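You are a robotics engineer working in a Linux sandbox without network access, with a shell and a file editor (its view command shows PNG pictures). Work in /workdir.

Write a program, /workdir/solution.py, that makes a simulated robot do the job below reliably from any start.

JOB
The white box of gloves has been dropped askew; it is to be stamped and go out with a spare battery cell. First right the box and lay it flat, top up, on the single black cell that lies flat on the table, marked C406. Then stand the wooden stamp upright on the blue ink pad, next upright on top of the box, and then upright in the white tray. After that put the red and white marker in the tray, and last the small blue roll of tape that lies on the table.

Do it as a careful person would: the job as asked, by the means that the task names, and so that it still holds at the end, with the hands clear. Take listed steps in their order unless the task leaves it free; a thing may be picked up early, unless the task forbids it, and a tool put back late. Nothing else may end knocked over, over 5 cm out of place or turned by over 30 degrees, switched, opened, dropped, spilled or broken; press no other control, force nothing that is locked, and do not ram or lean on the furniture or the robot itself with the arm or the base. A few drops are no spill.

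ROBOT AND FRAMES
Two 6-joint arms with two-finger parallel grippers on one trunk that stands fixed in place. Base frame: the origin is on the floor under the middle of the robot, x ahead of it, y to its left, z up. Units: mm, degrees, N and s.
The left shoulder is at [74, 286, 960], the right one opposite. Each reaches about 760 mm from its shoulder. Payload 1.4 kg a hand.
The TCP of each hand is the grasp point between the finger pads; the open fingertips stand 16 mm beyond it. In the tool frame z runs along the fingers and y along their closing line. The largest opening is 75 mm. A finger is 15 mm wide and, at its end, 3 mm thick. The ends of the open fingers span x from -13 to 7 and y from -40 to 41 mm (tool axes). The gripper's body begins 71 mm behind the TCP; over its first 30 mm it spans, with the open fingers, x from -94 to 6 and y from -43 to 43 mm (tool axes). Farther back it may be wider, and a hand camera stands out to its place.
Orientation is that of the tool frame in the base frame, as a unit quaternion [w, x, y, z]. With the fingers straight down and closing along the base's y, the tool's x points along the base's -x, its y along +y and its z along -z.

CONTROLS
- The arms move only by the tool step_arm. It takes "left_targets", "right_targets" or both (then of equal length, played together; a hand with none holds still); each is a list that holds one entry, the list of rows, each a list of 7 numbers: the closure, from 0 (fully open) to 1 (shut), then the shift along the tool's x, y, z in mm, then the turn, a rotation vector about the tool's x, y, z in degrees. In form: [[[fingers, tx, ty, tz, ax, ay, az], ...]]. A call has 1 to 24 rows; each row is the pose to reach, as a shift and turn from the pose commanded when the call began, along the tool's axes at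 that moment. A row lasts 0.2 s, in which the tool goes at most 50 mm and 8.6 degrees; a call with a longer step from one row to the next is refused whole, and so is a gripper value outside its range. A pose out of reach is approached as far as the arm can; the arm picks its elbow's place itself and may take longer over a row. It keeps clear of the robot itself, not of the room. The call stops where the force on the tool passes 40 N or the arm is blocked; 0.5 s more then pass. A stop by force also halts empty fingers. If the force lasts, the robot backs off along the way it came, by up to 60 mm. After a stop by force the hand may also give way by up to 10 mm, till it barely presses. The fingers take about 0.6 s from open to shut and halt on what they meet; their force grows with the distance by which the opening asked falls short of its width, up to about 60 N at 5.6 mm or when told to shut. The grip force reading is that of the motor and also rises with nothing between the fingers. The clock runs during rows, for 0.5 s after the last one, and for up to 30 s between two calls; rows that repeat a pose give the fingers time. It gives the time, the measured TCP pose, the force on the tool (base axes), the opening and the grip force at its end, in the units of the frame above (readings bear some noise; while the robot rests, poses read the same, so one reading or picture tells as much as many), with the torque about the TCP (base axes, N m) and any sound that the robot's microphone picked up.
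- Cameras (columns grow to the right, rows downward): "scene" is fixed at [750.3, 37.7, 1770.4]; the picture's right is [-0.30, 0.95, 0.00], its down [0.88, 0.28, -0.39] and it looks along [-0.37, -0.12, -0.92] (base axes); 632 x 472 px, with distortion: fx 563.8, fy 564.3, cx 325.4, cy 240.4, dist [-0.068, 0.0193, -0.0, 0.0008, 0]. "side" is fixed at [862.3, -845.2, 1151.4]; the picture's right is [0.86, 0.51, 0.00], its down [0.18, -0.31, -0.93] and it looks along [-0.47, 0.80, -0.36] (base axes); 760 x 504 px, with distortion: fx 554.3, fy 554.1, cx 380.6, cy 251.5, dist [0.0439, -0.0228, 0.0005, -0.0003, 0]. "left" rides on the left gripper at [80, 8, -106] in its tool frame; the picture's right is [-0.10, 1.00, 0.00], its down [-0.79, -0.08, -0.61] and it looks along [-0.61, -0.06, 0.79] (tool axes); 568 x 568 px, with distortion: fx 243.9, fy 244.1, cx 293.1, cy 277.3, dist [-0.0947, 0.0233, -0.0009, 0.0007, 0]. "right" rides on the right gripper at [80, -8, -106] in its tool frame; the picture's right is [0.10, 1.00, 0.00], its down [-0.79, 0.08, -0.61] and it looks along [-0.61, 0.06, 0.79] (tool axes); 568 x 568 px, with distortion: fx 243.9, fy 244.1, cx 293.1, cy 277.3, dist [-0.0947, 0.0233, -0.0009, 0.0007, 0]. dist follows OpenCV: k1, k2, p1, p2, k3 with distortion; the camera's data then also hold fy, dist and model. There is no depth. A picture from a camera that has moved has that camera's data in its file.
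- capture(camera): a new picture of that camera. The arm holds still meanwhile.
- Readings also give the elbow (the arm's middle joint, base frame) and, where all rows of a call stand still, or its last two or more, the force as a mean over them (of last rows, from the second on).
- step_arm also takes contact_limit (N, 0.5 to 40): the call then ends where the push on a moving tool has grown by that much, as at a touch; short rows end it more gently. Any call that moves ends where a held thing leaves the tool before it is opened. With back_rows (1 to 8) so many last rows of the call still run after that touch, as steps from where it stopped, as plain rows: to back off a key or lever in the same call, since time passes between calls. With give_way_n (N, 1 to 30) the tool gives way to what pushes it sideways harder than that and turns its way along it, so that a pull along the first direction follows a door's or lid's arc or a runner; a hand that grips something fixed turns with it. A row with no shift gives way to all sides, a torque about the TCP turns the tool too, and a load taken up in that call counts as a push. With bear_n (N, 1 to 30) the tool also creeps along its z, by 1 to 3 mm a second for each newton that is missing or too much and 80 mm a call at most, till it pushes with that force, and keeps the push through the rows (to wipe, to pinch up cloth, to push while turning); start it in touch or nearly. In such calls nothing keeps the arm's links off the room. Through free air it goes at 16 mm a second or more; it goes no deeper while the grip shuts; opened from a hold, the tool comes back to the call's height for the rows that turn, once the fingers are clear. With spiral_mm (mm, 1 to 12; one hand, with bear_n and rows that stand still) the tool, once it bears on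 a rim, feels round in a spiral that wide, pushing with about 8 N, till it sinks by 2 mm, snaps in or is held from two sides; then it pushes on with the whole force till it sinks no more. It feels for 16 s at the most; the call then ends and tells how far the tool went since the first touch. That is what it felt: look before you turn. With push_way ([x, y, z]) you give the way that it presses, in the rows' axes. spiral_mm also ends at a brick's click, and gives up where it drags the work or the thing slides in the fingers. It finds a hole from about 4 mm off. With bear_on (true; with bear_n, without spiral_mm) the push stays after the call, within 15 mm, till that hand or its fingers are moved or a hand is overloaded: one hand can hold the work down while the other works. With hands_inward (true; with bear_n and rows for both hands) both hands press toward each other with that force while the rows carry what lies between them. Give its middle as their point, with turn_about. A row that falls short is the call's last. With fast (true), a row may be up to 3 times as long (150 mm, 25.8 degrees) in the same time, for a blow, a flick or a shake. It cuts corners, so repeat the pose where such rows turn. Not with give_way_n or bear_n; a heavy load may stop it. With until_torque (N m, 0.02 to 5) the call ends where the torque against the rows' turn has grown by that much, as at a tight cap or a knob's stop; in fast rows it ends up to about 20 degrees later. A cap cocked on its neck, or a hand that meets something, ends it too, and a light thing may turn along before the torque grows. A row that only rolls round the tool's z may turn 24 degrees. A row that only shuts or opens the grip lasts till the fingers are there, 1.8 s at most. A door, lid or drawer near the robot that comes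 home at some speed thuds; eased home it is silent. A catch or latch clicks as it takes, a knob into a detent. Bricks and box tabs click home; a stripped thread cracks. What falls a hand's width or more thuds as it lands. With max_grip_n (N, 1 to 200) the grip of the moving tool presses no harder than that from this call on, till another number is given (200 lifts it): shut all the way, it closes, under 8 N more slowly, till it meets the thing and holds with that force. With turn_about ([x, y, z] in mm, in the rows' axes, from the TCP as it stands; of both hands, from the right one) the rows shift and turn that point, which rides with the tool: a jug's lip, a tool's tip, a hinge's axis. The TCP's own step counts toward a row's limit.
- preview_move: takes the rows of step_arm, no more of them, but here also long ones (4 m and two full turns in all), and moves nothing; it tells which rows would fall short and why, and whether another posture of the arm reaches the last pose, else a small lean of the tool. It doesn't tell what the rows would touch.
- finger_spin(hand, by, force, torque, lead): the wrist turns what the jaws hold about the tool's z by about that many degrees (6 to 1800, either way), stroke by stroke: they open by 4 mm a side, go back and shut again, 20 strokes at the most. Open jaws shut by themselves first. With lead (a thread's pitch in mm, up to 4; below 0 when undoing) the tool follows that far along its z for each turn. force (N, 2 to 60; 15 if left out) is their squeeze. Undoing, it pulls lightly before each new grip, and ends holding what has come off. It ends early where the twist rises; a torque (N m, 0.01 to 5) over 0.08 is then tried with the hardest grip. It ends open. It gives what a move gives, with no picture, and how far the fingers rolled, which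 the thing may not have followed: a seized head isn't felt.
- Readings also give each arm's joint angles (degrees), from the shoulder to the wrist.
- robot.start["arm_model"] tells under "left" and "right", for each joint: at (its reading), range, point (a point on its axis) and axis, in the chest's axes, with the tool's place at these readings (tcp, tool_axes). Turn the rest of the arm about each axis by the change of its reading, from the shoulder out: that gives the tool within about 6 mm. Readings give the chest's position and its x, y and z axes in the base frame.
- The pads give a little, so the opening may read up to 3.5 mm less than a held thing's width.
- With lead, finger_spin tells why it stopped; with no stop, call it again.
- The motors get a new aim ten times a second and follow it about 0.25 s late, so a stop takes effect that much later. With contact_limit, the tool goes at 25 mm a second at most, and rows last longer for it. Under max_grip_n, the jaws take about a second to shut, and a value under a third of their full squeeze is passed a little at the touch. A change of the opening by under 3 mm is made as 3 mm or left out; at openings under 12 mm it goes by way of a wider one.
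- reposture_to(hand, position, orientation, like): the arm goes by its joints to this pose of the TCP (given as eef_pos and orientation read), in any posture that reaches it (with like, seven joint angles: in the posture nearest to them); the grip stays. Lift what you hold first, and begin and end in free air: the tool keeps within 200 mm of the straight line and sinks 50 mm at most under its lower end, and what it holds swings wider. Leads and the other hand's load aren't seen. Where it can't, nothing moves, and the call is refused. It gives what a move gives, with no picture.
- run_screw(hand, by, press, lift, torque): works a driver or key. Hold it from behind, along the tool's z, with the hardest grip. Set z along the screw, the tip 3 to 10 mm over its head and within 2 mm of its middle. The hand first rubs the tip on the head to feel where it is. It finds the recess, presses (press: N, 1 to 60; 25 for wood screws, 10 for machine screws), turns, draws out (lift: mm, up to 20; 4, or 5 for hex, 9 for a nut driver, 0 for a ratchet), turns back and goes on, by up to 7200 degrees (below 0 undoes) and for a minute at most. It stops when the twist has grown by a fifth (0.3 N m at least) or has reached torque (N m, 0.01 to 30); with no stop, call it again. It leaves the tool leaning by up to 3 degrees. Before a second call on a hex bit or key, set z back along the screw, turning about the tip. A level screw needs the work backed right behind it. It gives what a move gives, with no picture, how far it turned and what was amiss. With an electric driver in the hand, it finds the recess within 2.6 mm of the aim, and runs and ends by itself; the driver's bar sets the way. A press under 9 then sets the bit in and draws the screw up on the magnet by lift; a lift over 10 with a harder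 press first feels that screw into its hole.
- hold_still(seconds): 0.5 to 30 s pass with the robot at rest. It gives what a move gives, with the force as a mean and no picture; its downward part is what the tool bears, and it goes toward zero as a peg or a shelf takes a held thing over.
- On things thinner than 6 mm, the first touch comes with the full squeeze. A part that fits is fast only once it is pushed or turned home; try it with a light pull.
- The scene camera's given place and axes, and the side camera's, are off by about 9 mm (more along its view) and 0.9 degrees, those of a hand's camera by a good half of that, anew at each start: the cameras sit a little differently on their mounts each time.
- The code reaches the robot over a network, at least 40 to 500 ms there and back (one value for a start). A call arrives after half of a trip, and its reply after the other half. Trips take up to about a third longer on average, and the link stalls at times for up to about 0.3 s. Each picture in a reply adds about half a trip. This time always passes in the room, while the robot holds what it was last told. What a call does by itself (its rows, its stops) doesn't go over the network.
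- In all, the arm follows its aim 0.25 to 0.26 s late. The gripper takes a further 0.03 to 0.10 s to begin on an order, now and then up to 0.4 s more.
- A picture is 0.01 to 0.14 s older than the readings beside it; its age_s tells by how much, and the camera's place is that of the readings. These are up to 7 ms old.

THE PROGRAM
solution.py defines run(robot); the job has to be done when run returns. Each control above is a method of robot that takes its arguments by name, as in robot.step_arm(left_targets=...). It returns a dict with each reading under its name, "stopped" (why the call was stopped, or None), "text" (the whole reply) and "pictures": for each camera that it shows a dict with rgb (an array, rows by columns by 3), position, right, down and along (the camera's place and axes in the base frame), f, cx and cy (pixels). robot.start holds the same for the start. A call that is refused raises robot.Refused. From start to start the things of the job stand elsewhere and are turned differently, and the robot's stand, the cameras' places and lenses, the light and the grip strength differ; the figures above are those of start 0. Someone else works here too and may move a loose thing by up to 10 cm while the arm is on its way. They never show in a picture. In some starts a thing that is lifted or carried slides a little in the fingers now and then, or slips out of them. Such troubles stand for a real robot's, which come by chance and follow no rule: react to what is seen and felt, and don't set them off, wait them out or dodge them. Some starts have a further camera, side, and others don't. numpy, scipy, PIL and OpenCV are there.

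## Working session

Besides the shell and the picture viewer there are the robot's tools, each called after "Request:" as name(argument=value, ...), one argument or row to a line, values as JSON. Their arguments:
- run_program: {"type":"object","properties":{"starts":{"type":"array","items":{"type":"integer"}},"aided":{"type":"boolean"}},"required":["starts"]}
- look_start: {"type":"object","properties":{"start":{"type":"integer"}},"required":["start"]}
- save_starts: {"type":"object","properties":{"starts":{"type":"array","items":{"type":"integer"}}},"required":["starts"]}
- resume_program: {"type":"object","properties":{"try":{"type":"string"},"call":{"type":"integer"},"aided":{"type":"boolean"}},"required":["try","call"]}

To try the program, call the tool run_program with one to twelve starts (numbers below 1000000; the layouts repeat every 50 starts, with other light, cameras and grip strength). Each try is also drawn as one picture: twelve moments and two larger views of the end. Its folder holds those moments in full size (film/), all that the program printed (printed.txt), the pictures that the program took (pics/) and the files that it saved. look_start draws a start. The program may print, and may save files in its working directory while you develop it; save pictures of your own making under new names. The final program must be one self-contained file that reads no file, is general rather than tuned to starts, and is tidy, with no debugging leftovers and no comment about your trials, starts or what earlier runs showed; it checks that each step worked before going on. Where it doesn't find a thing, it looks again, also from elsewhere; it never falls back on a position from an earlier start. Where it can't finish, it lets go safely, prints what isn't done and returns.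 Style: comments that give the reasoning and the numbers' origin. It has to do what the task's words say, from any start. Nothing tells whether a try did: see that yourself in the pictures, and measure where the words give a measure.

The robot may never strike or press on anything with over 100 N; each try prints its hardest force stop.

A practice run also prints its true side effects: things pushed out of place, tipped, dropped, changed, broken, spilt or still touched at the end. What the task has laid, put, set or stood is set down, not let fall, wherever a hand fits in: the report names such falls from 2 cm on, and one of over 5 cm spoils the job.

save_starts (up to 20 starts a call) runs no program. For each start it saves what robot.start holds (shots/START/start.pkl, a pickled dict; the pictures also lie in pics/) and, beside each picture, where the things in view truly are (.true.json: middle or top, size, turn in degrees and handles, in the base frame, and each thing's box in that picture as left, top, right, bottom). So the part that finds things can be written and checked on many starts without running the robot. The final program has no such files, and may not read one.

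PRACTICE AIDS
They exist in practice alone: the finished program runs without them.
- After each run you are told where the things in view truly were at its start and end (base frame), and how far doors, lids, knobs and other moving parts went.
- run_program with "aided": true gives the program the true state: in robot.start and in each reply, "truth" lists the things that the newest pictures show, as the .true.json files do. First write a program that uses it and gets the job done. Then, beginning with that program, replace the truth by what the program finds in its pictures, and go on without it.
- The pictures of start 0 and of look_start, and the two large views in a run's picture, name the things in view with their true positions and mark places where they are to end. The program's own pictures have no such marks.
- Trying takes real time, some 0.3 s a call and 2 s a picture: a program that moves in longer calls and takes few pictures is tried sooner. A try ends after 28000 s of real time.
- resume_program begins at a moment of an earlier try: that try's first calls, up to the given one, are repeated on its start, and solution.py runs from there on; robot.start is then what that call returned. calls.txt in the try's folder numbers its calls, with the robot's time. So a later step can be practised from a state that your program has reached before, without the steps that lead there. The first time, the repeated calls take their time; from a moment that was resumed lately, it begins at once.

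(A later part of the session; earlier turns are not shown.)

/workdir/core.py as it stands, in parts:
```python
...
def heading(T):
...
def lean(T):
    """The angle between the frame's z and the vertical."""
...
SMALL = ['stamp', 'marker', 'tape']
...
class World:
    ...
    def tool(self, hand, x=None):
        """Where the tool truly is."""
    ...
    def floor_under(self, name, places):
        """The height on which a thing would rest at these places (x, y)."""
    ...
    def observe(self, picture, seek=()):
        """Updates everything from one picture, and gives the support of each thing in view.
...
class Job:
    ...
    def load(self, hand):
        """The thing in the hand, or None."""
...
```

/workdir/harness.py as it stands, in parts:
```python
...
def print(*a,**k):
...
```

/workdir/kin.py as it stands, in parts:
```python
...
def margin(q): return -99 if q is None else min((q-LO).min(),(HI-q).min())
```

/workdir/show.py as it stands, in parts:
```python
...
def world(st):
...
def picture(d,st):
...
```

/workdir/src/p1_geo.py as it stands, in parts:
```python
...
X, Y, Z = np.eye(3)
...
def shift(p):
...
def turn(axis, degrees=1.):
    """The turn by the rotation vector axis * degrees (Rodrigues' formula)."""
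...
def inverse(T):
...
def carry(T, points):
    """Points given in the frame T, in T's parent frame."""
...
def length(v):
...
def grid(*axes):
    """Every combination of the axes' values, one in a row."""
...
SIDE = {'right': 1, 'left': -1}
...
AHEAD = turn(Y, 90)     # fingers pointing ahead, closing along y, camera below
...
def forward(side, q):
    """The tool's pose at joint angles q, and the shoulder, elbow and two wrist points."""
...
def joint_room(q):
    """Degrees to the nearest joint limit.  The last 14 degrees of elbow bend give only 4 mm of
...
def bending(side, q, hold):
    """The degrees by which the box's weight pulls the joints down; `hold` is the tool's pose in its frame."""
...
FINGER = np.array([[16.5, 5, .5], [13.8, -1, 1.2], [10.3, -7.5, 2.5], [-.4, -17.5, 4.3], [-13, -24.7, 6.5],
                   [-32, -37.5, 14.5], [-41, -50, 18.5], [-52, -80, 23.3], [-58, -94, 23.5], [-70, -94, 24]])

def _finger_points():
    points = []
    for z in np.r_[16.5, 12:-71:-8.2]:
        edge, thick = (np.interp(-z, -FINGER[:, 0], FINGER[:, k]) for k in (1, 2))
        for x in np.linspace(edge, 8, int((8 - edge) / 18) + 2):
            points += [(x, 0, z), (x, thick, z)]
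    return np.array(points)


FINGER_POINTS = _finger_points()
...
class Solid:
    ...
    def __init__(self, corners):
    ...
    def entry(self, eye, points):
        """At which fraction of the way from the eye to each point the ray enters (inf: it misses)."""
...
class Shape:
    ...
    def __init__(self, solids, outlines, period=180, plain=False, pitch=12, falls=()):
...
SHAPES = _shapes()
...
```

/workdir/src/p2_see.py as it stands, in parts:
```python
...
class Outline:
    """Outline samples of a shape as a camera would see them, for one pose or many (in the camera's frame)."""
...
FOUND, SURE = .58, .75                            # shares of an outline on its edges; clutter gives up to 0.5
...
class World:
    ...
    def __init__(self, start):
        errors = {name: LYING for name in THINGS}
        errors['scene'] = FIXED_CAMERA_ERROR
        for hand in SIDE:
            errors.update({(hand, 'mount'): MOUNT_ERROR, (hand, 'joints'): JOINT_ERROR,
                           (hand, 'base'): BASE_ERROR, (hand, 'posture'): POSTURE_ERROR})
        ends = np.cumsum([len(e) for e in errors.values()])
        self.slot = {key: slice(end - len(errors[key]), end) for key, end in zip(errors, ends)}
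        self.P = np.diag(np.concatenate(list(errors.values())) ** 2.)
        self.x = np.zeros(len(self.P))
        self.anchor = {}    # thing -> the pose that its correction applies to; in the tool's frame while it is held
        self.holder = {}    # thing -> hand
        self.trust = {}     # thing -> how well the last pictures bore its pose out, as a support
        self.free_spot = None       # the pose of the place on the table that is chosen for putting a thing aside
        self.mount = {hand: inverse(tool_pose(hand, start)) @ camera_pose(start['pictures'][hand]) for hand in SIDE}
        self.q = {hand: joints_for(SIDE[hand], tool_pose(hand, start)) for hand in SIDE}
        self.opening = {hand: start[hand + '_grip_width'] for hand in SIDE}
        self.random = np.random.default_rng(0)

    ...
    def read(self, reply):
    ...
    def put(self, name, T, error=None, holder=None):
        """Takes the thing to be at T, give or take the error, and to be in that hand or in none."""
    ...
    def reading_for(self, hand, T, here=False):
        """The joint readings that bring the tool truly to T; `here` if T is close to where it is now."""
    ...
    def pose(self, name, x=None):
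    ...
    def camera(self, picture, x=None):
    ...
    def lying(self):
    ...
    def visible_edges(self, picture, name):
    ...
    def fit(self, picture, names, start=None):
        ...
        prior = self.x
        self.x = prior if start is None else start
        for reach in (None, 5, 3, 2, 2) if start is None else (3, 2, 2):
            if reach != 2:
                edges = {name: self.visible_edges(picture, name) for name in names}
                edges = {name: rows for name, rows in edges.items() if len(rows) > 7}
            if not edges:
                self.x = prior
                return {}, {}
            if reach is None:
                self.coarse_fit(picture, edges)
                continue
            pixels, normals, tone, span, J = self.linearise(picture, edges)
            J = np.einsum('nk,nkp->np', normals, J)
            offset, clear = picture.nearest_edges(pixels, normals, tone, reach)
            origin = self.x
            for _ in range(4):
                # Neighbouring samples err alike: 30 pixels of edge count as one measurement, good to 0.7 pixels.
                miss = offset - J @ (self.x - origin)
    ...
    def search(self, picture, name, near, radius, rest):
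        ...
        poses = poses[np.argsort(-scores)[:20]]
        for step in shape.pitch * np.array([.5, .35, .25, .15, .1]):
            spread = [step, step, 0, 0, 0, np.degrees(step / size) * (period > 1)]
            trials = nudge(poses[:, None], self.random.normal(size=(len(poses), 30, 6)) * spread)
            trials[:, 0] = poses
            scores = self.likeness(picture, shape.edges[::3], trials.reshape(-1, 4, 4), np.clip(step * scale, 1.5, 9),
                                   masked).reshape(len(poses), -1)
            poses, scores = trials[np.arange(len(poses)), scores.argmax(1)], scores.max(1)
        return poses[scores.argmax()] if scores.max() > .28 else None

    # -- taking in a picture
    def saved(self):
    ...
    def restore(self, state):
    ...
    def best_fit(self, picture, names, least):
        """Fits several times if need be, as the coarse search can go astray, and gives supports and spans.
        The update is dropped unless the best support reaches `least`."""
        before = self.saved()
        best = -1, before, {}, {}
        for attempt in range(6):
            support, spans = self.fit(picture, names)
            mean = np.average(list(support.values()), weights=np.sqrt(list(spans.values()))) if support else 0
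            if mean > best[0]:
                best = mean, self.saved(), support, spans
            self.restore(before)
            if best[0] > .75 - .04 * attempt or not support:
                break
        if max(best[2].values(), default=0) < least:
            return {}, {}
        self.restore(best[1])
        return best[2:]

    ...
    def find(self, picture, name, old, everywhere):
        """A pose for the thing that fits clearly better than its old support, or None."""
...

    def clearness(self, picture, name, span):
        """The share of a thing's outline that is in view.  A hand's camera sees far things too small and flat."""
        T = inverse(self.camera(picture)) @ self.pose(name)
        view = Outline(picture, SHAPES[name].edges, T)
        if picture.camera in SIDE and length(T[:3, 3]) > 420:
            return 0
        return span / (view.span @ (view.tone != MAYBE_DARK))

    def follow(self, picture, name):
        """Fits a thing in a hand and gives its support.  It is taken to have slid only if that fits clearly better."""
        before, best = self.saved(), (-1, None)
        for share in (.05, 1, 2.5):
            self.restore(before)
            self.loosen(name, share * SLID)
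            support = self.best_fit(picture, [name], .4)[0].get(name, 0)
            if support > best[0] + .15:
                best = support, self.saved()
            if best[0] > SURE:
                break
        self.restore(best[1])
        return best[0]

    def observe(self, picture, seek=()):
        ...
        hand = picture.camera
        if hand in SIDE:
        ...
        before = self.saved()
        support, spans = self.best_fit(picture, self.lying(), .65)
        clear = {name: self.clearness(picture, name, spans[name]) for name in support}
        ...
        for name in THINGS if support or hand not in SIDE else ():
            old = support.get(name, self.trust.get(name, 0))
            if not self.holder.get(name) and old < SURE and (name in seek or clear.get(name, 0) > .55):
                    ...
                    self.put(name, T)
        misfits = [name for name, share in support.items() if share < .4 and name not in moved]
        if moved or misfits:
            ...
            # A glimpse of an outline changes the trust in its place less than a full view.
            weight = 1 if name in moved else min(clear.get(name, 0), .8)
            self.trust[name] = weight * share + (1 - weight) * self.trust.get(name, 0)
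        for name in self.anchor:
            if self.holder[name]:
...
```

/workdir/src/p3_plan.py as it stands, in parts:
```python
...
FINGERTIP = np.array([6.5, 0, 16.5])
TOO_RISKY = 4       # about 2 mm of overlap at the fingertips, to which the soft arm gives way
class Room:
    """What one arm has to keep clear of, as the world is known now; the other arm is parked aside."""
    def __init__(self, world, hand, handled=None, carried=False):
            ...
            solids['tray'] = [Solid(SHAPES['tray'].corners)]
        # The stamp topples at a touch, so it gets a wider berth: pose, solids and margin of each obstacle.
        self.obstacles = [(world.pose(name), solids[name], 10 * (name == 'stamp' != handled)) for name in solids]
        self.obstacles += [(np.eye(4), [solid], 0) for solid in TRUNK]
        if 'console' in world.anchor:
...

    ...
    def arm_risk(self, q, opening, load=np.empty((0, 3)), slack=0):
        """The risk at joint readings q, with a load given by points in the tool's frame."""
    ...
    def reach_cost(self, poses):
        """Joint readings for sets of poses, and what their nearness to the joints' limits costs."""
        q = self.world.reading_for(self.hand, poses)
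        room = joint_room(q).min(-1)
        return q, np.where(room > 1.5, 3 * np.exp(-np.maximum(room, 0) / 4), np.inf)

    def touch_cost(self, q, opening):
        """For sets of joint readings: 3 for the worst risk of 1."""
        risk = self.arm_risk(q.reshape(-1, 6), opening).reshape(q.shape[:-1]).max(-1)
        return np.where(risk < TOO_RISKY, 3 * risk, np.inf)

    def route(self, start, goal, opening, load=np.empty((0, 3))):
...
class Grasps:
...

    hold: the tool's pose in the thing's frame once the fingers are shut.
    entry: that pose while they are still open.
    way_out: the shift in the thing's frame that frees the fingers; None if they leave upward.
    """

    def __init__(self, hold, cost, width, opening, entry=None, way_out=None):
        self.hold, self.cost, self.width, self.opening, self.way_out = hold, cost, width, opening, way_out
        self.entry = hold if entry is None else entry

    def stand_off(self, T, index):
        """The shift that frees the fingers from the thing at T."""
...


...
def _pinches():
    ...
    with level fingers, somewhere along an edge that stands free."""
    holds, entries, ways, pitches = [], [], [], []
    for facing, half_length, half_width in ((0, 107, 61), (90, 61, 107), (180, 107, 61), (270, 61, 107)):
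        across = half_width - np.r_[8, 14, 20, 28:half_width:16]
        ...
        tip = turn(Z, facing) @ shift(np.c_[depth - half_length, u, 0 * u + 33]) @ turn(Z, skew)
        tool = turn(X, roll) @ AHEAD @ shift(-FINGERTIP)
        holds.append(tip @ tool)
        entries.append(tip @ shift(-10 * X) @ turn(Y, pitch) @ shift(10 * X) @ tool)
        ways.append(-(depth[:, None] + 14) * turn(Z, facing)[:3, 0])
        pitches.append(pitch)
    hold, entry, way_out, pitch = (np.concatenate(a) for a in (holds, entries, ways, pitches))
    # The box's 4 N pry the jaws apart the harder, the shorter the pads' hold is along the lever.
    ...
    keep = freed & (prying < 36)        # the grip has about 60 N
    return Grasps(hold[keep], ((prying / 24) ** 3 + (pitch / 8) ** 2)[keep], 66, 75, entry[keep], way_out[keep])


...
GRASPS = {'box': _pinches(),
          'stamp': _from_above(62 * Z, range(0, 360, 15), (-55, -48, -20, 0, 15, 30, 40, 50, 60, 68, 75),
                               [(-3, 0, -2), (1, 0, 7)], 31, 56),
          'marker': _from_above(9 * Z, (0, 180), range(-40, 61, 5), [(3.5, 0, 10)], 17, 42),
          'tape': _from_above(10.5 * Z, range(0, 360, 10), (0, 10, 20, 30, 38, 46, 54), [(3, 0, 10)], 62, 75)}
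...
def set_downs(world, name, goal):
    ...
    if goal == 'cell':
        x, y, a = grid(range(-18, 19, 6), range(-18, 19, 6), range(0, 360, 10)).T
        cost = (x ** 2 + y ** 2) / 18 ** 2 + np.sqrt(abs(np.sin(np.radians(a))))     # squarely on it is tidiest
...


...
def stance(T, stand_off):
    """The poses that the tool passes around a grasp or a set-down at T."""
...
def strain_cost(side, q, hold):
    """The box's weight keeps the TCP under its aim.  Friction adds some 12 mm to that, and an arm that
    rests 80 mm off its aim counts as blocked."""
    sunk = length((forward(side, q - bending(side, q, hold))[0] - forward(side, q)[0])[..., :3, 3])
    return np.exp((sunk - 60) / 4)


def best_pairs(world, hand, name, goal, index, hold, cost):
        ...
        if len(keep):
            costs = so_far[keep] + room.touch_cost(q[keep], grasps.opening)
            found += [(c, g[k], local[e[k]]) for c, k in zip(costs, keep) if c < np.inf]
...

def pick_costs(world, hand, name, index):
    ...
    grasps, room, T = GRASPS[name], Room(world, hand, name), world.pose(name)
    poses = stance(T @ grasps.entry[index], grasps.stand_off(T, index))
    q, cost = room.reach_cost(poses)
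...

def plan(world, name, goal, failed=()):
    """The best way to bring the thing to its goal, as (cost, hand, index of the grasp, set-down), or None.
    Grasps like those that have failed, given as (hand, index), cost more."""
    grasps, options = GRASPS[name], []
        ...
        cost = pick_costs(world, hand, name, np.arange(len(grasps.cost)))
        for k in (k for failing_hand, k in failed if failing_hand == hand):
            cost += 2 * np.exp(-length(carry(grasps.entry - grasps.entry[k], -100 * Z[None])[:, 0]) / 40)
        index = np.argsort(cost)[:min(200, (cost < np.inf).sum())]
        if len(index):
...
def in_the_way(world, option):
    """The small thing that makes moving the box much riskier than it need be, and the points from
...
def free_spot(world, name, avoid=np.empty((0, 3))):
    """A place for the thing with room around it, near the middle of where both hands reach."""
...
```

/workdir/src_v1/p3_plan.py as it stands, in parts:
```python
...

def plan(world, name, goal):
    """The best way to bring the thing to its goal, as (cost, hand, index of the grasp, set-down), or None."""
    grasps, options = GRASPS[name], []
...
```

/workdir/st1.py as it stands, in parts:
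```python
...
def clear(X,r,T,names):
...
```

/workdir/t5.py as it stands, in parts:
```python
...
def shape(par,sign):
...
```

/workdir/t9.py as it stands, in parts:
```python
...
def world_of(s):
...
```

```bash
cd /workdir && cp -r src src_v2 && python - <<'E'
def rep(p,a,b,n=1):
    s=open(p).read();assert s.count(a)>=1,(p,a);assert n!=1 or s.count(a)==1,(p,a,s.count(a));open(p,'w').write(s.replace(a,b))
p='src/p1_geo.py'
rep(p,'''def _finger_points():
    points = []
    for z in np.r_[16.5, 12:-71:-8.2]:
        edge, thick = (np.interp(-z, -FINGER[:, 0], FINGER[:, k]) for k in (1, 2))
        for x in np.linspace(edge, 8, int((8 - edge) / 18) + 2):
            points += [(x, 0, z), (x, thick, z)]
    return np.array(points)
''','''def _finger_points():
    """Points on a finger's edges and across its back, so close that no corner passes between them."""
    along = np.r_[0, np.cumsum(length(np.diff(FINGER[:, :2], axis=0)))]
    points = []
    for z, edge, thick in np.array([np.interp(np.linspace(0, along[-1], 21), along, c) for c in FINGER.T]).T:
        points += [(edge, 0, z), (8, 0, z)] + [(x, thick, z) for x in np.linspace(edge, 8, int((8 - edge) / 22) + 2)]
    return np.array(points)
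''')
p='src/p2_see.py'
rep(p,'''        return poses[scores.argmax()] if scores.max() > .28 else None
''','''        # Clutter scores about 0.2; so does the tray, as long as the box hides most of it.
        return poses[scores.argmax()] if scores.max() > (.15 if name == 'tray' else .28) else None
''')
s=open(p).read()
a=s.index('    def clearness(');b=s.index('    def follow(')
s=s[:a]+'''    def clearness(self, picture, name):
        """The share of a thing's outline that is in view."""
        T = inverse(self.camera(picture)) @ self.pose(name)
        views = Outline(picture, self.visible_edges(picture, name), T), Outline(picture, SHAPES[name].edges, T)
        return views[0].span.sum() / views[1].span.sum()

    def exposed(self, picture, name):
        """Whether the view is so good that a bad fit means that the thing is not there.  A hand's camera
        sees far things too small and flat for that."""
        far = length((self.camera(picture) - self.pose(name))[:3, 3]) > (700 if name in ('box', 'cell') else 420)
        return name != 'console' and not (far and picture.camera in SIDE) and self.clearness(picture, name) > .55

'''+s[b:]
a=s.index('        support, spans = self.best_fit(picture, self.lying(), .65)');b=s.index('        misfits = [')
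s=s[:a]+'''        support = self.best_fit(picture, self.lying(), .65)
        exposed = [name for name in support if self.exposed(picture, name)]
        moved = {}
        # Where nothing fits a hand's picture, it is not known where its camera is.
        for name in THINGS if support or hand not in SIDE else ():
            old = max(support.get(name, 0), 0 if name in exposed else self.trust.get(name, 0))
            if not self.holder.get(name) and old < SURE and (name in seek or name in exposed):
                T = self.find(picture, name, old, name in seek)
                if T is not None:
                    moved[name], self.trust[name] = T, 0
                    self.put(name, T)
'''+s[b:]
open(p,'w').write(s)
rep(p,'''            weight = 1 if name in moved else min(clear.get(name, 0), .8)
            self.trust[name] = weight * share + (1 - weight) * self.trust.get(name, 0)
''','''            if name in exposed or share > self.trust[name]:
                self.trust[name] += min(self.clearness(picture, name), .8) * (share - self.trust[name])
''')
rep(p,'''        """Fits several times if need be, as the coarse search can go astray, and gives supports and spans.''','''        """Fits several times if need be, as the coarse search can go astray, and gives the supports.''')
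rep(p,'''        best = -1, before, {}, {}
''','''        best = -1, before, {}
''')
rep(p,"best = mean, self.saved(), support, spans","best = mean, self.saved(), support")
rep(p,'''            return {}, {}
        self.restore(best[1])
        return best[2:]''','''            return {}
        self.restore(best[1])
        return best[2]''')
rep(p,"self.best_fit(picture, [name], .4)[0].get(name, 0)","self.best_fit(picture, [name], .4).get(name, 0)")
rep(p,"        self.trust = {}     # thing -> how well the last pictures bore its pose out, as a support\n","        self.trust = dict.fromkeys(THINGS, 0.)      # how well the last pictures bore a thing's pose out, as a support\n        self.troubles = []  # (hand, tool pose) of the grasps and set-downs that went wrong\n")
rep(p,"self.trust.get(name, 0))","self.trust[name])")
p='src/p3_plan.py'
rep(p,'''        # The stamp topples at a touch, so it gets a wider berth: pose, solids and margin of each obstacle.
        self.obstacles = [(world.pose(name), solids[name], 10 * (name == 'stamp' != handled)) for name in solids]
''','''        # The stamp topples and the marker rolls at a touch, so they get a margin.
        margins = {'stamp': 10, 'marker': 4, handled: 0}
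        self.obstacles = [(world.pose(name), solids[name], margins.get(name, 0)) for name in solids]
''')
rep(p,'''        """Joint readings for sets of poses, and what their nearness to the joints' limits costs."""
        q = self.world.reading_for(self.hand, poses)
        room = joint_room(q).min(-1)
        return q, np.where(room > 1.5, 3 * np.exp(-np.maximum(room, 0) / 4), np.inf)

    def touch_cost(self, q, opening):
        """For sets of joint readings: 3 for the worst risk of 1."""
        risk = self.arm_risk(q.reshape(-1, 6), opening).reshape(q.shape[:-1]).max(-1)
        return np.where(risk < TOO_RISKY, 3 * risk, np.inf)
''','''        """Joint readings for stances, and what it costs that they are near the joints' limits or near a
        pose that has gone wrong."""
        q = self.world.reading_for(self.hand, poses)
        room = joint_room(q).min(-1)
        cost = np.where(room > 1.5, 3 * np.exp(-np.maximum(room, 0) / 4), np.inf)
        for T in (T for hand, T in self.world.troubles if hand == self.hand):
            cost += 4 * np.exp(-length(carry(poses[:, 0] - T, FINGER_POINTS[[0, -1]])).max(-1) / 20)
        return q, cost

    def touch_cost(self, q, opening, slack=0):
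        """For sets of joint readings: 4 for the worst risk of 1."""
        risk = self.arm_risk(q.reshape(-1, 6), opening, slack=slack).reshape(q.shape[:-1]).max(-1)
        return np.where(risk < TOO_RISKY, 4 * risk, np.inf)
''')
rep(p,'''    hold: the tool's pose in the thing's frame once the fingers are shut.
    entry: that pose while they are still open.
''','''    hold: the tool's pose in the thing's frame.
''')
rep(p,'''    def __init__(self, hold, cost, width, opening, entry=None, way_out=None):
        self.hold, self.cost, self.width, self.opening, self.way_out = hold, cost, width, opening, way_out
        self.entry = hold if entry is None else entry
''','''    def __init__(self, hold, cost, width, opening, way_out=None):
        self.hold, self.cost, self.width, self.opening, self.way_out = hold, cost, width, opening, way_out
''')
rep(p,"    holds, entries, ways, pitches = [], [], [], []\n","    holds, ways, pitches = [], [], []\n")
rep(p,'''        tool = turn(X, roll) @ AHEAD @ shift(-FINGERTIP)
        holds.append(tip @ tool)
        entries.append(tip @ shift(-10 * X) @ turn(Y, pitch) @ shift(10 * X) @ tool)
''','''        # Pitching down a little keeps the wrist off the table; the pads' friction holds the box at that angle.
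        holds.append(tip @ shift(-10 * X) @ turn(Y, pitch) @ shift(10 * X) @ turn(X, roll) @ AHEAD @ shift(-FINGERTIP))
''')
rep(p,"hold, entry, way_out, pitch = (np.concatenate(a) for a in (holds, entries, ways, pitches))","hold, way_out, pitch = (np.concatenate(a) for a in (holds, ways, pitches))")
rep(p,"66, 75, entry[keep], way_out[keep])","66, 75, way_out[keep])")
rep(p,"x, y, a = grid(range(-18, 19, 6), range(-18, 19, 6), range(0, 360, 10)).T","x, y, a = grid(range(-24, 25, 6), range(-24, 25, 6), range(0, 360, 10)).T")
rep(p,'''    """The box's weight keeps the TCP under its aim.  Friction adds some 12 mm to that, and an arm that
    rests 80 mm off its aim counts as blocked."""
    sunk = length((forward(side, q - bending(side, q, hold))[0] - forward(side, q)[0])[..., :3, 3])
    return np.exp((sunk - 60) / 4)
''','''    """The box's weight keeps the TCP under its aim.  Friction adds some 12 mm to that, and an arm that
    rests 80 mm off its aim counts as blocked.  That aim, too, should lie within the joints' limits."""
    aim = q - bending(side, q, hold)
    sunk = length((forward(side, aim)[0] - forward(side, q)[0])[..., :3, 3])
    return np.exp((sunk - 60) / 5) + np.maximum(-joint_room(aim), 0) / 2
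''')
rep(p,"costs = so_far[keep] + room.touch_cost(q[keep], grasps.opening)","# Under the box the hand comes down up to 4 mm beside its aim.\n            costs = so_far[keep] + room.touch_cost(q[keep], grasps.opening, slack=1.5 * (name == 'box'))")
rep(p,"poses = stance(T @ grasps.entry[index]","poses = stance(T @ grasps.hold[index]")
rep(p,'''def plan(world, name, goal, failed=()):
    """The best way to bring the thing to its goal, as (cost, hand, index of the grasp, set-down), or None.
    Grasps like those that have failed, given as (hand, index), cost more."""''','''def plan(world, name, goal):
    """The best way to bring the thing to its goal, as (cost, hand, index of the grasp, set-down), or None."""''')
rep(p,'''        for k in (k for failing_hand, k in failed if failing_hand == hand):
            cost += 2 * np.exp(-length(carry(grasps.entry - grasps.entry[k], -100 * Z[None])[:, 0]) / 40)
''','')
E
export OMP_NUM_THREADS=1 OPENBLAS_NUM_THREADS=1; python -c "
from dev import *
print(len(FINGER_POINTS),FINGER_POINTS[[0,-1]],FINGER_POINTS[-8:])"; (python t9.py $(seq 0 19) > o1.txt 2>&1 &) ; sleep 3; timeout 560 python t9.py $(seq 20 39) > o2.txt 2>&1; sleep 10; cat o1.txt o2.txt | cut -c1-170
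```

```text
124 [[  5.    0.   16.5]
 [  8.   24.  -70. ]] [[-94.    0.  -70. ]
 [  8.    0.  -70. ]
 [-94.   24.  -70. ]
 [-73.6  24.  -70. ]
 [-53.2  24.  -70. ]
 [-32.8  24.  -70. ]
 [-12.4  24.  -70. ]
 [  8.   24.  -70. ]]
{'box': 14008, 'stamp': 528, 'marker': 42, 'tape': 252}
0 17s r 7.9/5.9/2.4 tip90,53 e6,0,50 | r 0.5/0.1 t15 | r 0.7/0.2 t30 | r 0.9/0.5 t30 | l 5.3/2.8 t45 | r 3.6/2.1 t38
1 9s r 4.2/2.4/1.0 tip81,-53 e6,0,40 | r 0.6/0.1 t15 | r 0.8/0.4 t40 | r 0.9/0.6 t40 | l 5.9/2.7 t40 | l 2.4/1.0 t0
2 10s r 7.1/3.8/1.7 tip93,-35 e0,0,120 | r 0.5/0.1 t15 | r 1.2/0.9 t60 | r 1.3/0.9 t60 | l 5.6/2.7 t45 | l 2.9/1.9 t30
3 13s r 3.9/2.5/1.2 tip86,-1 e12,0,0 | r 0.6/0.1 t0 | r 1.0/0.6 t50 | r 1.1/0.7 t50 | l 7.2/4.1 t40 | l 3.5/2.0 t38
4 10s r 5.5/3.7/1.2 tip86,17 e0,0,60 | r 0.4/0.0 t0 | r 0.7/0.4 t40 | r 1.1/0.7 t50 | l 5.4/2.8 t45 | l 3.0/2.0 t30
5 12s l 24.3/15.6/1.8 tip87,-44 e-6,-6,30 | r 0.5/0.0 t0 | r 0.7/0.2 t30 | r 0.8/0.4 t30 | l 5.7/2.6 t35 | l 3.1/1.9 t30
6 11s r 4.1/1.8/0.6 tip81,-53 e6,0,50 | r 0.5/0.0 t0 | r 1.0/0.6 t50 | r 1.3/0.9 t60 | l 5.3/2.8 t45 | l 3.3/2.1 t38
7 16s r 4.0/2.5/0.6 tip90,-17 e12,-6,0 | r 0.5/0.1 t0 | r 1.3/0.9 t60 | r 1.9/1.0 t60 | l 5.2/2.8 t40 | l 3.2/2.2 t46
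8 9s r 9.8/8.6/2.3 tip86,41 e-6,0,160 | r 0.5/0.1 t15 | r 0.8/0.4 t40 | r 1.0/0.5 t40 | r 4.1/1.4 t5 | r 2.8/1.8 t30
9 15s r 4.3/2.7/1.5 tip81,-53 e6,0,40 | r 0.6/0.0 t0 | r 1.0/0.6 t50 | r 1.1/0.7 t50 | l 6.0/2.8 t40 | l 3.4/2.1 t38
10 12s r 5.0/3.5/1.5 tip86,-1 e-12,0,0 | l 0.6/0.1 t15 | r 0.9/0.4 t40 | r 1.2/0.7 t50 | l 5.6/2.5 t30 | l 2.8/1.6 t20
11 10s r 3.9/2.3/0.7 tip81,-41 e0,0,90 | r 0.5/0.1 t15 | r 1.1/0.6 t50 | r 1.2/0.8 t50 | l 6.0/3.6 t45 | l 3.4/2.0 t38
12 13s r 3.5/1.7/0.6 tip81,-53 e-6,0,30 | r 0.6/0.1 t15 | r 1.2/0.9 t60 | r 1.4/0.9 t60 | l 5.5/3.0 t45 | l 3.1/2.2 t46
13 9s r 3.6/2.1/1.0 tip81,-53 e-6,0,30 | r 0.5/0.1 t0 | r 1.3/0.9 t60 | r 1.3/1.0 t60 | l 5.3/2.7 t45 | l 2.3/1.0 t0
14 35s r 11.3/8.1/3.0 tip99,-40 e6,0,160 | r 0.4/0.0 t0 | r 1.0/0.6 t50 | r 1.2/0.7 t50 | l 5.3/2.8 t45 | l 3.7/2.2 t46
15 9s r 4.0/2.4/1.1 tip86,-33 e0,0,130 | r 0.4/0.1 t15 | r 0.8/0.4 t40 | r 1.3/0.7 t50 | l 6.2/2.7 t40 | l 3.4/2.1 t38
16 10s r 4.1/2.6/0.5 tip86,-1 e0,0,110 | r 0.5/0.1 t15 | r 0.9/0.6 t50 | r 1.1/0.7 t50 | l 7.6/2.8 t20 | l 3.2/1.9 t30
17 12s r 7.8/5.5/2.4 tip90,53 e6,12,40 | r 0.4/0.1 t0 | r 0.8/0.4 t40 | r 1.0/0.5 t40 | l 5.3/2.7 t45 | l 3.8/2.1 t46
18 7s r 4.4/2.3/0.8 tip86,1 e-6,0,70 | r 0.5/0.0 t0 | r 0.8/0.4 t40 | r 1.0/0.5 t40 | l 6.3/3.3 t45 | l 2.0/0.9 t0
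{'box': 14008, 'stamp': 528, 'marker': 42, 'tape': 252}
20 18s r 6.4/4.1/1.0 tip-99,-44 e0,12,10 | r 0.6/0.2 t0 | r 1.3/0.9 t60 | r 1.5/1.0 t60 | l 5.4/2.8 t45 | l 3.3/2.0 t38
21 10s r 4.2/2.4/1.3 tip86,-33 e12,0,0 | r 0.6/0.1 t20 | r 1.0/0.6 t50 | r 1.1/0.7 t50 | l 5.5/2.7 t45 | l 3.0/1.9 t30
22 9s r 5.6/3.9/1.4 tip81,-53 e-6,0,30 | r 0.5/0.0 t0 | r 0.6/0.2 t30 | r 0.8/0.4 t30 | r 3.8/1.1 t10 | l 3.3/2.0 t38
23 10s r 4.8/3.2/1.5 tip81,-53 e0,6,160 | r 0.5/0.0 t0 | r 0.9/0.6 t50 | r 1.1/0.7 t50 | l 5.4/2.7 t45 | l 2.9/1.0 t0
24 11s l 20.5/10.7/1.0 tip-99,-44 e-18,-24,110 | r 0.4/0.0 t0 | r 0.4/0.2 t30 | r 0.6/0.3 t30 | l 6.0/3.0 t40 | l 2.9/0.9 t0
25 6s r 4.7/3.2/1.2 tip81,-33 e0,0,80 | r 0.5/0.1 t0 | r 0.7/0.4 t40 | r 0.9/0.5 t40 | l 5.1/2.8 t40 | l 1.8/0.9 t0
26 11s r 6.1/4.2/1.7 tip90,33 e12,6,0 | l 0.5/0.1 t0 | r 0.7/0.3 t30 | r 1.2/0.7 t50 | l 6.1/2.9 t40 | l 3.1/1.8 t30
27 17s r 3.6/1.9/0.6 tip90,-17 e0,0,80 | r 0.5/0.1 t0 | r 1.5/0.9 t60 | r 2.0/1.2 t60 | l 4.6/2.7 t45 | l 6.8/2.1 t46
28 16s r 5.0/3.5/1.6 tip86,33 e0,0,40 | r 0.5/0.1 t0 | r 0.5/0.1 t20 | r 1.1/0.6 t50 | l 6.4/3.0 t40 | l 3.1/1.5 t10
29 13s r 5.5/3.7/1.4 tip81,-47 e12,6,10 | r 0.7/0.1 t0 | r 0.8/0.4 t40 | r 0.9/0.6 t40 | l 6.0/3.0 t40 | l 3.5/2.1 t38
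30 15s r 6.8/3.3/1.0 tip-99,-44 e0,-6,20 | r 0.6/0.1 t15 | r 1.0/0.7 t50 | r 1.4/0.8 t50 | l 4.7/2.7 t45 | l 3.3/2.2 t46
31 10s r 4.4/3.0/1.4 tip81,-53 e0,-6,160 | r 0.4/0.0 t0 | r 0.8/0.4 t40 | r 0.9/0.6 t40 | l 5.2/2.7 t45 | l 3.1/1.9 t30
32 11s r 4.7/3.1/1.4 tip81,-53 e-6,0,30 | r 0.6/0.1 t15 | r 0.8/0.4 t40 | r 1.0/0.5 t40 | l 5.2/2.7 t45 | l 3.6/2.2 t46
33 8s r 4.7/3.4/1.4 tip86,33 e0,0,40 | r 0.4/0.1 t15 | r 0.8/0.4 t40 | r 0.9/0.5 t40 | l 5.8/2.9 t45 | l 1.9/1.0 t0
34 14s r 9.0/3.9/1.4 tip90,-41 e-12,6,160 | r 0.4/0.1 t0 | r 0.7/0.2 t30 | r 0.9/0.5 t30 | l 5.7/2.9 t45 | l 3.8/2.2 t46
35 13s l 9.6/2.5/0.9 tip-73,-53 e-6,-12,150 | l 0.5/0.1 t15 | r 1.2/0.9 t60 | r 1.6/0.9 t60 | l 4.7/2.7 t45 | l 3.2/2.1 t46
36 9s r 4.6/3.0/1.5 tip86,1 e0,0,60 | r 0.5/0.1 t0 | r 0.9/0.4 t40 | r 1.2/0.7 t50 | l 4.7/2.7 t45 | l 2.4/1.0 t0
37 11s r 4.0/2.4/1.0 tip81,-47 e0,0,150 | r 0.5/0.1 t0 | r 0.9/0.6 t50 | r 1.1/0.7 t50 | l 5.7/3.0 t45 | l 2.0/1.0 t0
38 17s r 3.4/2.2/0.8 tip81,-47 e0,-6,160 | r 0.6/0.1 t15 | r 1.3/1.0 t60 | r 1.4/1.0 t60 | l 5.5/2.7 t45 | r 4.5/2.5 t46
39 7s r 5.0/3.5/1.0 tip81,-53 e0,0,130 | r 0.5/0.1 t0 | r 1.1/0.6 t50 | r 1.3/0.8 t50 | l 5.2/2.7 t45 | l 2.9/1.9 t30
```

```bash
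cd /workdir && sed -i 's/FINGER_POINTS\[\[0, -1\]\]/np.array([FINGERTIP, (-94, 0, -70)])/' src/p3_plan.py && export OMP_NUM_THREADS=1 OPENBLAS_NUM_THREADS=1; cat > t23.py <<'E'
from t9 import *
def detail(W,o):
    c,h,k,e=o;G=GRASPS['box'];out=[f'{h[0]} {c:.1f} tip',carry(G.hold[k],FINGERTIP[None])[0,:2],f'g{G.cost[k]:.1f}']
    for T,car in((W.pose('box'),False),(W.pose('cell')@e,True)):
        R=Room(W,h,'box',car);P=stance((T@G.hold[k])[None],G.stand_off(T,np.array([k])));q,rc=R.reach_cost(P)
        out+=[f'| reach {rc[0]:.1f} touch {R.touch_cost(q if car else q[:,:3],75,1.5*car)[0]:.1f} strain {strain_cost(SIDE[h],q[:,-1],G.hold[[k]])[0]:.1f}']
    return out+[f'e {e[0,3]:.0f},{e[1,3]:.0f},{heading(e)%180:.0f}']
for s in map(int,sys.argv[1:]):
    W=world_of(s)
    for it in range(3):
        o=plan(W,'box','cell');print(s,*detail(W,o));b=in_the_way(W,o)
        if not b: break
        T=free_spot(W,*b);print('   move',b[0],T[:2,3]);W.put(b[0],T)
    sv=W.saved();W.anchor={n:T for n,T in W.anchor.items() if n not in SMALL};print('   bare',*detail(W,plan(W,'box','cell')),flush=True)
E
(python t23.py 5 24 14 8 > o1.txt 2>&1 &) ; sleep 3; timeout 560 python t23.py 34 35 0 17 2 > o2.txt 2>&1; sleep 30; cat o1.txt o2.txt | cut -c1-170
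```

```text
5 l 24.3 tip [ 87.  -44.1] g1.8 | reach 0.7 touch 13.1 strain 0.0 | reach 0.0 touch 6.5 strain 0.6 e -6,-6,30
   move stamp [520. 190.]
5 l 18.1 tip [ 87.  -40.1] g1.5 | reach 0.7 touch 10.5 strain 0.0 | reach 0.0 touch 1.6 strain 2.1 e 0,-6,20
   move marker [ 330. -200.]
5 l 11.1 tip [-93.  -44.1] g1.0 | reach 0.9 touch 2.2 strain 0.0 | reach 0.1 touch 2.6 strain 0.0 e 24,-18,60
   bare l 11.0 tip [-99.  -44.1] g1.0 | reach 0.9 touch 1.9 strain 0.0 | reach 0.1 touch 2.8 strain 0.0 e 24,-18,60
24 l 20.5 tip [-99.  -44.1] g1.0 | reach 0.8 touch 8.9 strain 0.0 | reach 0.0 touch 4.0 strain 1.0 e -18,-24,110
   move stamp [460. 230.]
24 l 13.5 tip [ 79.  -35.1] g0.9 | reach 0.6 touch 3.5 strain 0.0 | reach 0.0 touch 1.6 strain 4.1 e -12,6,100
   move marker [350. 120.]
24 l 10.3 tip [-99.  -44.1] g1.0 | reach 0.8 touch 2.0 strain 0.0 | reach 0.0 touch 1.6 strain 0.1 e -24,-24,130
   bare l 10.3 tip [-99.  -44.1] g1.0 | reach 0.8 touch 2.0 strain 0.0 | reach 0.0 touch 1.6 strain 0.1 e -24,-24,130
14 r 11.3 tip [ 99. -40.] g3.0 | reach 1.1 touch 4.0 strain 0.0 | reach 0.2 touch 0.4 strain 0.2 e 6,0,160
   move stamp [380. 130.]
14 r 4.0 tip [86.  1.] g0.6 | reach 0.2 touch 1.7 strain 0.0 | reach 0.0 touch 0.3 strain 0.0 e 0,0,110
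   bare r 4.0 tip [86.  1.] g0.6 | reach 0.2 touch 1.7 strain 0.0 | reach 0.0 touch 0.3 strain 0.0 e 0,0,110
8 r 9.8 tip [86. 41.] g2.3 | reach 0.3 touch 6.0 strain 0.0 | reach 0.0 touch 0.4 strain 0.0 e -6,0,160
   move stamp [320.  30.]
8 r 4.7 tip [ 81. -47.] g1.2 | reach 0.3 touch 1.3 strain 0.0 | reach 0.0 touch 1.0 strain 0.0 e 0,6,160
   bare r 4.7 tip [ 81. -47.] g1.2 | reach 0.3 touch 1.3 strain 0.0 | reach 0.0 touch 1.0 strain 0.0 e 0,6,160
34 r 9.0 tip [ 90. -41.] g1.4 | reach 1.6 touch 0.9 strain 0.0 | reach 1.5 touch 2.1 strain 0.0 e -12,6,160
   bare l 7.1 tip [-99.  -44.1] g1.3 | reach 0.0 touch 1.4 strain 0.0 | reach 0.1 touch 1.4 strain 0.1 e 18,12,160
35 l 9.6 tip [-73. -53.] g0.9 | reach 0.2 touch 1.4 strain 0.0 | reach 0.4 touch 1.9 strain 0.1 e -6,-12,150
   move stamp [430. 110.]
35 r 4.4 tip [ 86. -33.] g0.7 | reach 0.0 touch 1.1 strain 1.0 | reach 0.1 touch 0.2 strain 0.0 e 0,0,80
   bare r 4.4 tip [ 86. -33.] g0.7 | reach 0.0 touch 1.1 strain 1.0 | reach 0.1 touch 0.2 strain 0.0 e 0,0,80
0 r 7.9 tip [90. 53.] g2.4 | reach 0.1 touch 3.4 strain 0.0 | reach 0.2 touch 0.5 strain 0.0 e 6,0,50
   bare r 7.8 tip [-79.  -44.1] g2.8 | reach 0.1 touch 2.3 strain 0.0 | reach 0.3 touch 1.1 strain 0.0 e 0,0,50
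17 r 7.8 tip [90. 53.] g2.4 | reach 0.1 touch 3.0 strain 0.0 | reach 0.2 touch 0.4 strain 0.0 e 6,12,40
   bare r 6.5 tip [-99.  -40.1] g1.9 | reach 0.3 touch 3.0 strain 0.0 | reach 0.1 touch 0.2 strain 0.0 e 0,0,30
2 r 7.1 tip [ 93.  -35.1] g1.7 | reach 0.2 touch 1.7 strain 0.2 | reach 0.6 touch 0.3 strain 0.5 e 0,0,120
   move stamp [420. -10.]
2 r 3.8 tip [ 81. -53.] g1.0 | reach 0.0 touch 1.1 strain 0.0 | reach 0.1 touch 0.2 strain 0.0 e 0,0,90
   bare r 3.8 tip [ 81. -53.] g1.0 | reach 0.0 touch 1.1 strain 0.0 | reach 0.1 touch 0.2 strain 0.0 e 0,0,90
```

```bash
cd /workdir && python - <<'E'
import json
j=json.load(open('shots/5/pics/000_scene.true.json'));print([k for k in j]);
for t in j['things']: print({k:v for k,v in t.items() if k!='box'})
for k in j:
    if k!='things': print(k,j[k])
E
```

```text
['time_s', 'things']
{'name': 'sealed box of gloves', 'centre': [499.0, -23.0, 793.0], 'size': [214.0, 122.0, 66.0], 'yaw': -83.0, 'tilt': 0, 'foot_top_z': [760.0, 826.0]}
{'name': 'battery cell', 'centre': [570.0, -237.0, 742.0], 'size': [182.0, 122.0, 45.0], 'yaw': -168.0, 'tilt': 0, 'foot_top_z': [720.0, 765.0]}
{'name': 'rubber stamp', 'centre': [337.0, -110.0, 759.0], 'size': [62.0, 32.0, 78.0], 'yaw': 1.0, 'tilt': 0, 'foot_top_z': [720.0, 798.0], 'handles': [[337.0, -110.0, 781.0]]}
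{'name': 'ink', 'top': [306.0, -314.0, 734.0], 'size': [96.0, 58.0], 'yaw': -116.0}
{'name': 'marker pen', 'centre': [354.0, -38.0, 729.0], 'size': [135.0, 20.0, 18.0], 'yaw': 19.0, 'tilt': 0, 'foot_top_z': [720.0, 738.0]}
{'name': 'white counting tray', 'centre': [520.0, -3.0, 740.0], 'size': [200.0, 150.0, 40.0], 'yaw': -90.0, 'tilt': 0, 'foot_top_z': [720.0, 760.0]}
{'name': 'insulating tape', 'centre': [414.0, 165.0, 729.0], 'size': [62.0, 62.0, 19.0], 'yaw': 37.0, 'tilt': 0, 'foot_top_z': [720.0, 739.0]}
{'name': 'ink pad', 'centre': [339.0, -330.0, 728.0], 'size': [110.0, 144.0, 16.0], 'yaw': -116.0, 'tilt': 0, 'foot_top_z': [720.0, 736.0]}
{'name': 'red stop button', 'centre': [551.0, 318.0, 791.0], 'handles': [[551.0, 318.0, 795.0]], 'moves': 'slides', 'axis': [0.0, 0.0, -1.0], 'now': 0.0, 'shut_open': [0.0, 8.0]}
time_s 0.0
```

View /workdir/start0/pics/000_scene.png

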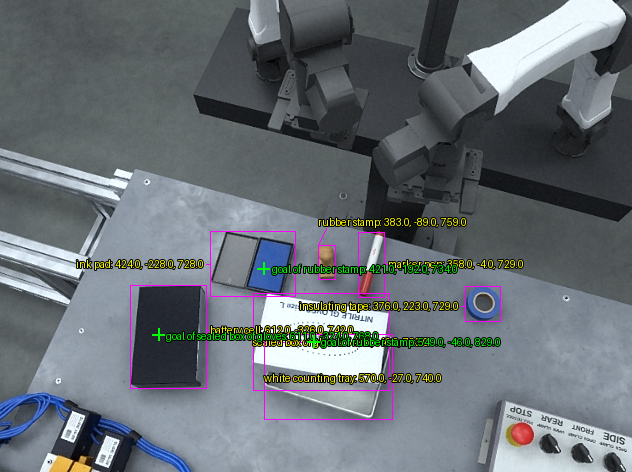

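```bash
cd /workdir && export OMP_NUM_THREADS=1 OPENBLAS_NUM_THREADS=1; cat > t24.py <<'E'
from show import *
for run in sys.argv[1:]:
  for dd in sorted(glob.glob(f'runs/{run}*')):
    d,(S,M)=load(dd[5:])
    S=[s for s in S if s['cam']!='plan'];o=[]
    for i in range(1,len(S)):
        a,b=(pickle.loads(S[k]['state'])['holder'] for k in (i-1,i))
        for n,h in a.items():
            if h and not b[n]:
                s=S[i-1];W=world(s);W.trust={**dict.fromkeys(THINGS,0.),**W.trust};pic,rgb=picture(d,s);W.observe(pic,s['seek']);T=W.pose(n);H=W.tool(h)
                z=W.floor_under(n,T[None,:2,3])[0];P=shift(np.r_[T[:2,3],z])@turn(Z,heading(T))@inverse(T)@H
                o.append(f'{n[:3]} {H[2,3]-P[2,3]:.0f}/{lean(T):.0f}')
    print(dd[5:],' | '.join(o),flush=True)
E
timeout 550 python t24.py 024 017
```

```text
024_start18 box -2/3 | sta 2/0 | sta -1/1 | sta 1/1 | mar 1/1 | tap 1/0
024_start19 box 1/3 | sta 2/1 | sta 1/1 | sta 3/1 | mar 3/1 | tap 7/2
024_start20 box 2/1 | sta 2/0 | sta -0/2 | sta 0/2 | mar 2/1 | tap 2/1
024_start27 box -1/4 | sta 2/1 | sta 1/1 | sta 2/1 | mar 2/2 | tap 14/1
024_start30 box -11/1
024_start34 box 1/8 | sta 1/0 | sta -0/1 | sta -1/1 | mar 2/1 | tap 3/1
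024_start35 sta -1/1 | box -2/3 | sta 3/1 | sta 2/1 | sta 1/1 | mar 4/2 | tap 1/2
024_start5 sta -0/0 | box 24/6 | sta 1/1 | sta 13/3
017_start14 sta -1/1 | box -1/3 | sta 3/0 | sta -1/1 | sta -0/1 | mar 2/1 | tap 1/1
017_start17 box 2/1 | sta 2/0 | sta 2/1 | sta 0/1 | mar 3/2 | tap 4/2
017_start24 sta 0/0 | box -1/5 | sta 3/1 | sta -1/1 | sta -2/0 | mar 3/1 | tap 1/1
017_start5 sta -1/0 | box 11/6 | sta 1/1 | sta -1/1 | sta 1/0 | mar 3/2 | tap 2/2
```

```bash
cd /workdir && export OMP_NUM_THREADS=1 OPENBLAS_NUM_THREADS=1; for r in 27 19; do grep -A24 "PLAN tape" runs/024_start$r/log.txt | cut -c1-200; done
```

```text
[182] PLAN tape tray 0.9s (7.2, 'left', 222, array([ 1.4, -1.7,  3.5]), array([ 48., -16.]), -30)
[185] look left 2.6s box92 pad70 sta85 mar69 tap100 tra44 con84 MOVED ['console'] d 2.5 0.5 err con59
[188]  bring 3 miss [1.8 0.3 0.6] 0.4 z 784
[189] look left 2.9s box88 pad52 sta95 tap100 tra37 con0  d 0.6 0.1 err con60
[190]  bring 1 miss [-0.7 -1.3 -0.6] 0.3 z 759
[191] look left 2.1s box100 pad41 sta95 tap98 tra37  d 0.5 0.1 err con60
[192]  bring 1 miss [-1.   0.4 -0.8] 0.5 z 740
[194] look left 2.1s box98 pad43 sta94 tap66  d 1.0 0.3 err con60
[196]  bring 1 miss [-3.1 -0.8 -1.1] 0.9 z 795
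[197] look left 6.3s box82 pad57 sta91 tra42 con73 tap58 MOVED ['console'] d 1.0 0.3 err con145 held tape (array([465., 361., 784.]), 1.0, 1) est tilt 4 w 60.2
[201] look scene 1.1s box99 pad100 sta94 mar87 cel86 tra92 con0 tap92  d 0.0 0.0 err con145 held tape (array([686.,  98., 786.]), 61.0, 3) est tilt 1 w 60.2
[202] look left 5.9s sta70 mar70 tra59 con0 tap61  d 2.5 0.6 err con144 held tape (array([686.,  98., 786.]), 61.0, 3) est tilt 2 w 60.2
[203]  bring 1 miss [ 1.  -0.8  2.3] 0.4 z 788
[204] look left 4.9s sta75 mar71 tra55 con0 tap74  d 1.1 0.2 err tap7 con144 held tape (array([688.,  98., 781.]), 62.0, 5) est tilt 1 w 60.2
[205]  bring 1 miss [-1.5  0.6 -0.2] 0.3 z 767
[206] look left 3.2s tap85  d 1.1 0.2 err con144 held tape (array([682.,  99., 758.]), 62.0, 5) est tilt 12 w 60.0
[208]  bring 2 miss [0.9 0.  1.8] 0.1 z 752
[211] look left 0.2s tap0  d 0.9 0.2 err con144 held tape (array([691.,  92., 748.]), 62.0, 17) est tilt 1 w 60.0
[214] look left 1.5s sta70 mar82 tap95 tra73 con0  d 2.6 0.6 err con143
[217] look scene 1.0s box99 pad100 sta94 mar99 tap100 cel87 tra99 con0  d 0.0 0.0 err 
[217] PRINT end t 523 cpu 215
[213] PLAN tape tray 2.3s (3.7, 'left', 33, array([1.7, 1.4, 3.5]), array([ 48., -24.]), -120)
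[217] look left 0.7s tap100 tra84 con91 MOVED ['console'] d 2.4 0.6 err con74
[218]  bring 1 miss [-1.1 -1.1 -0.3] 0.4 z 784
[219] look left 0.5s tap100 tra78 con0  d 2.1 0.3 err con73
[220]  bring 1 miss [ 0.1  0.6 -1.2] 0.6 z 759
[221] look left 2.3s tap94 tra52 con0  d 0.8 0.1 err con73
[223]  bring 2 miss [ 1.4 -0.6  1. ] 0.5 z 740
[225] look left 3.2s tap75 con0  d 0.8 0.3 err con73
[227]  bring 1 miss [-2.4  1.5 -2.3] 0.3 z 795
[228] look left 2.4s tra71 con0 tap74  d 0.6 0.1 err con73 held tape (array([507., 207., 781.]), -172.0, 1) est tilt 3 w 60.6
[231] look scene 0.9s box96 pad100 sta100 mar77 cel92 tra100 con0 tap94  d 0.0 0.0 err con73 held tape (array([643.,  78., 788.]), 158.0, 2) est tilt 1 w 60.6
[232] look left 1.5s box92 sta54 mar70 tra77 tap69  d 3.6 0.5 err con73 held tape (array([643.,  78., 788.]), 158.0, 2) est tilt 1 w 60.6
[233]  bring 1 miss [ 0.  -1.5  0.4] 0.4 z 789
[234] look left 2.0s sta50 mar59 tra72 tap73  d 1.9 0.1 err con72 held tape (array([643.,  79., 779.]), 159.0, 3) est tilt 0 w 60.6
[236]  bring 2 miss [-0.8  1.  -1.7] 0.1 z 766
[237] look left 2.0s tap76  d 0.6 0.0 err con72 held tape (array([641.,  80., 754.]), 158.0, 3) est tilt 6 w 60.6
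[238]  bring 1 miss [-0.5 -0.4 -0.6] 0.2 z 753
[241] look left 0.2s tap0  d 0.5 0.1 err con73 held tape (array([648.,  77., 739.]), 158.0, 11) est tilt 2 w 60.6
[244] look left 1.5s sta41 mar62 tap94 tra98  d 2.1 0.4 err con72
[247] look scene 0.6s box96 pad100 sta99 mar94 tap100 cel93 tra100 con0  d 0.0 0.0 err 
[247] PRINT end t 604 cpu 206
```

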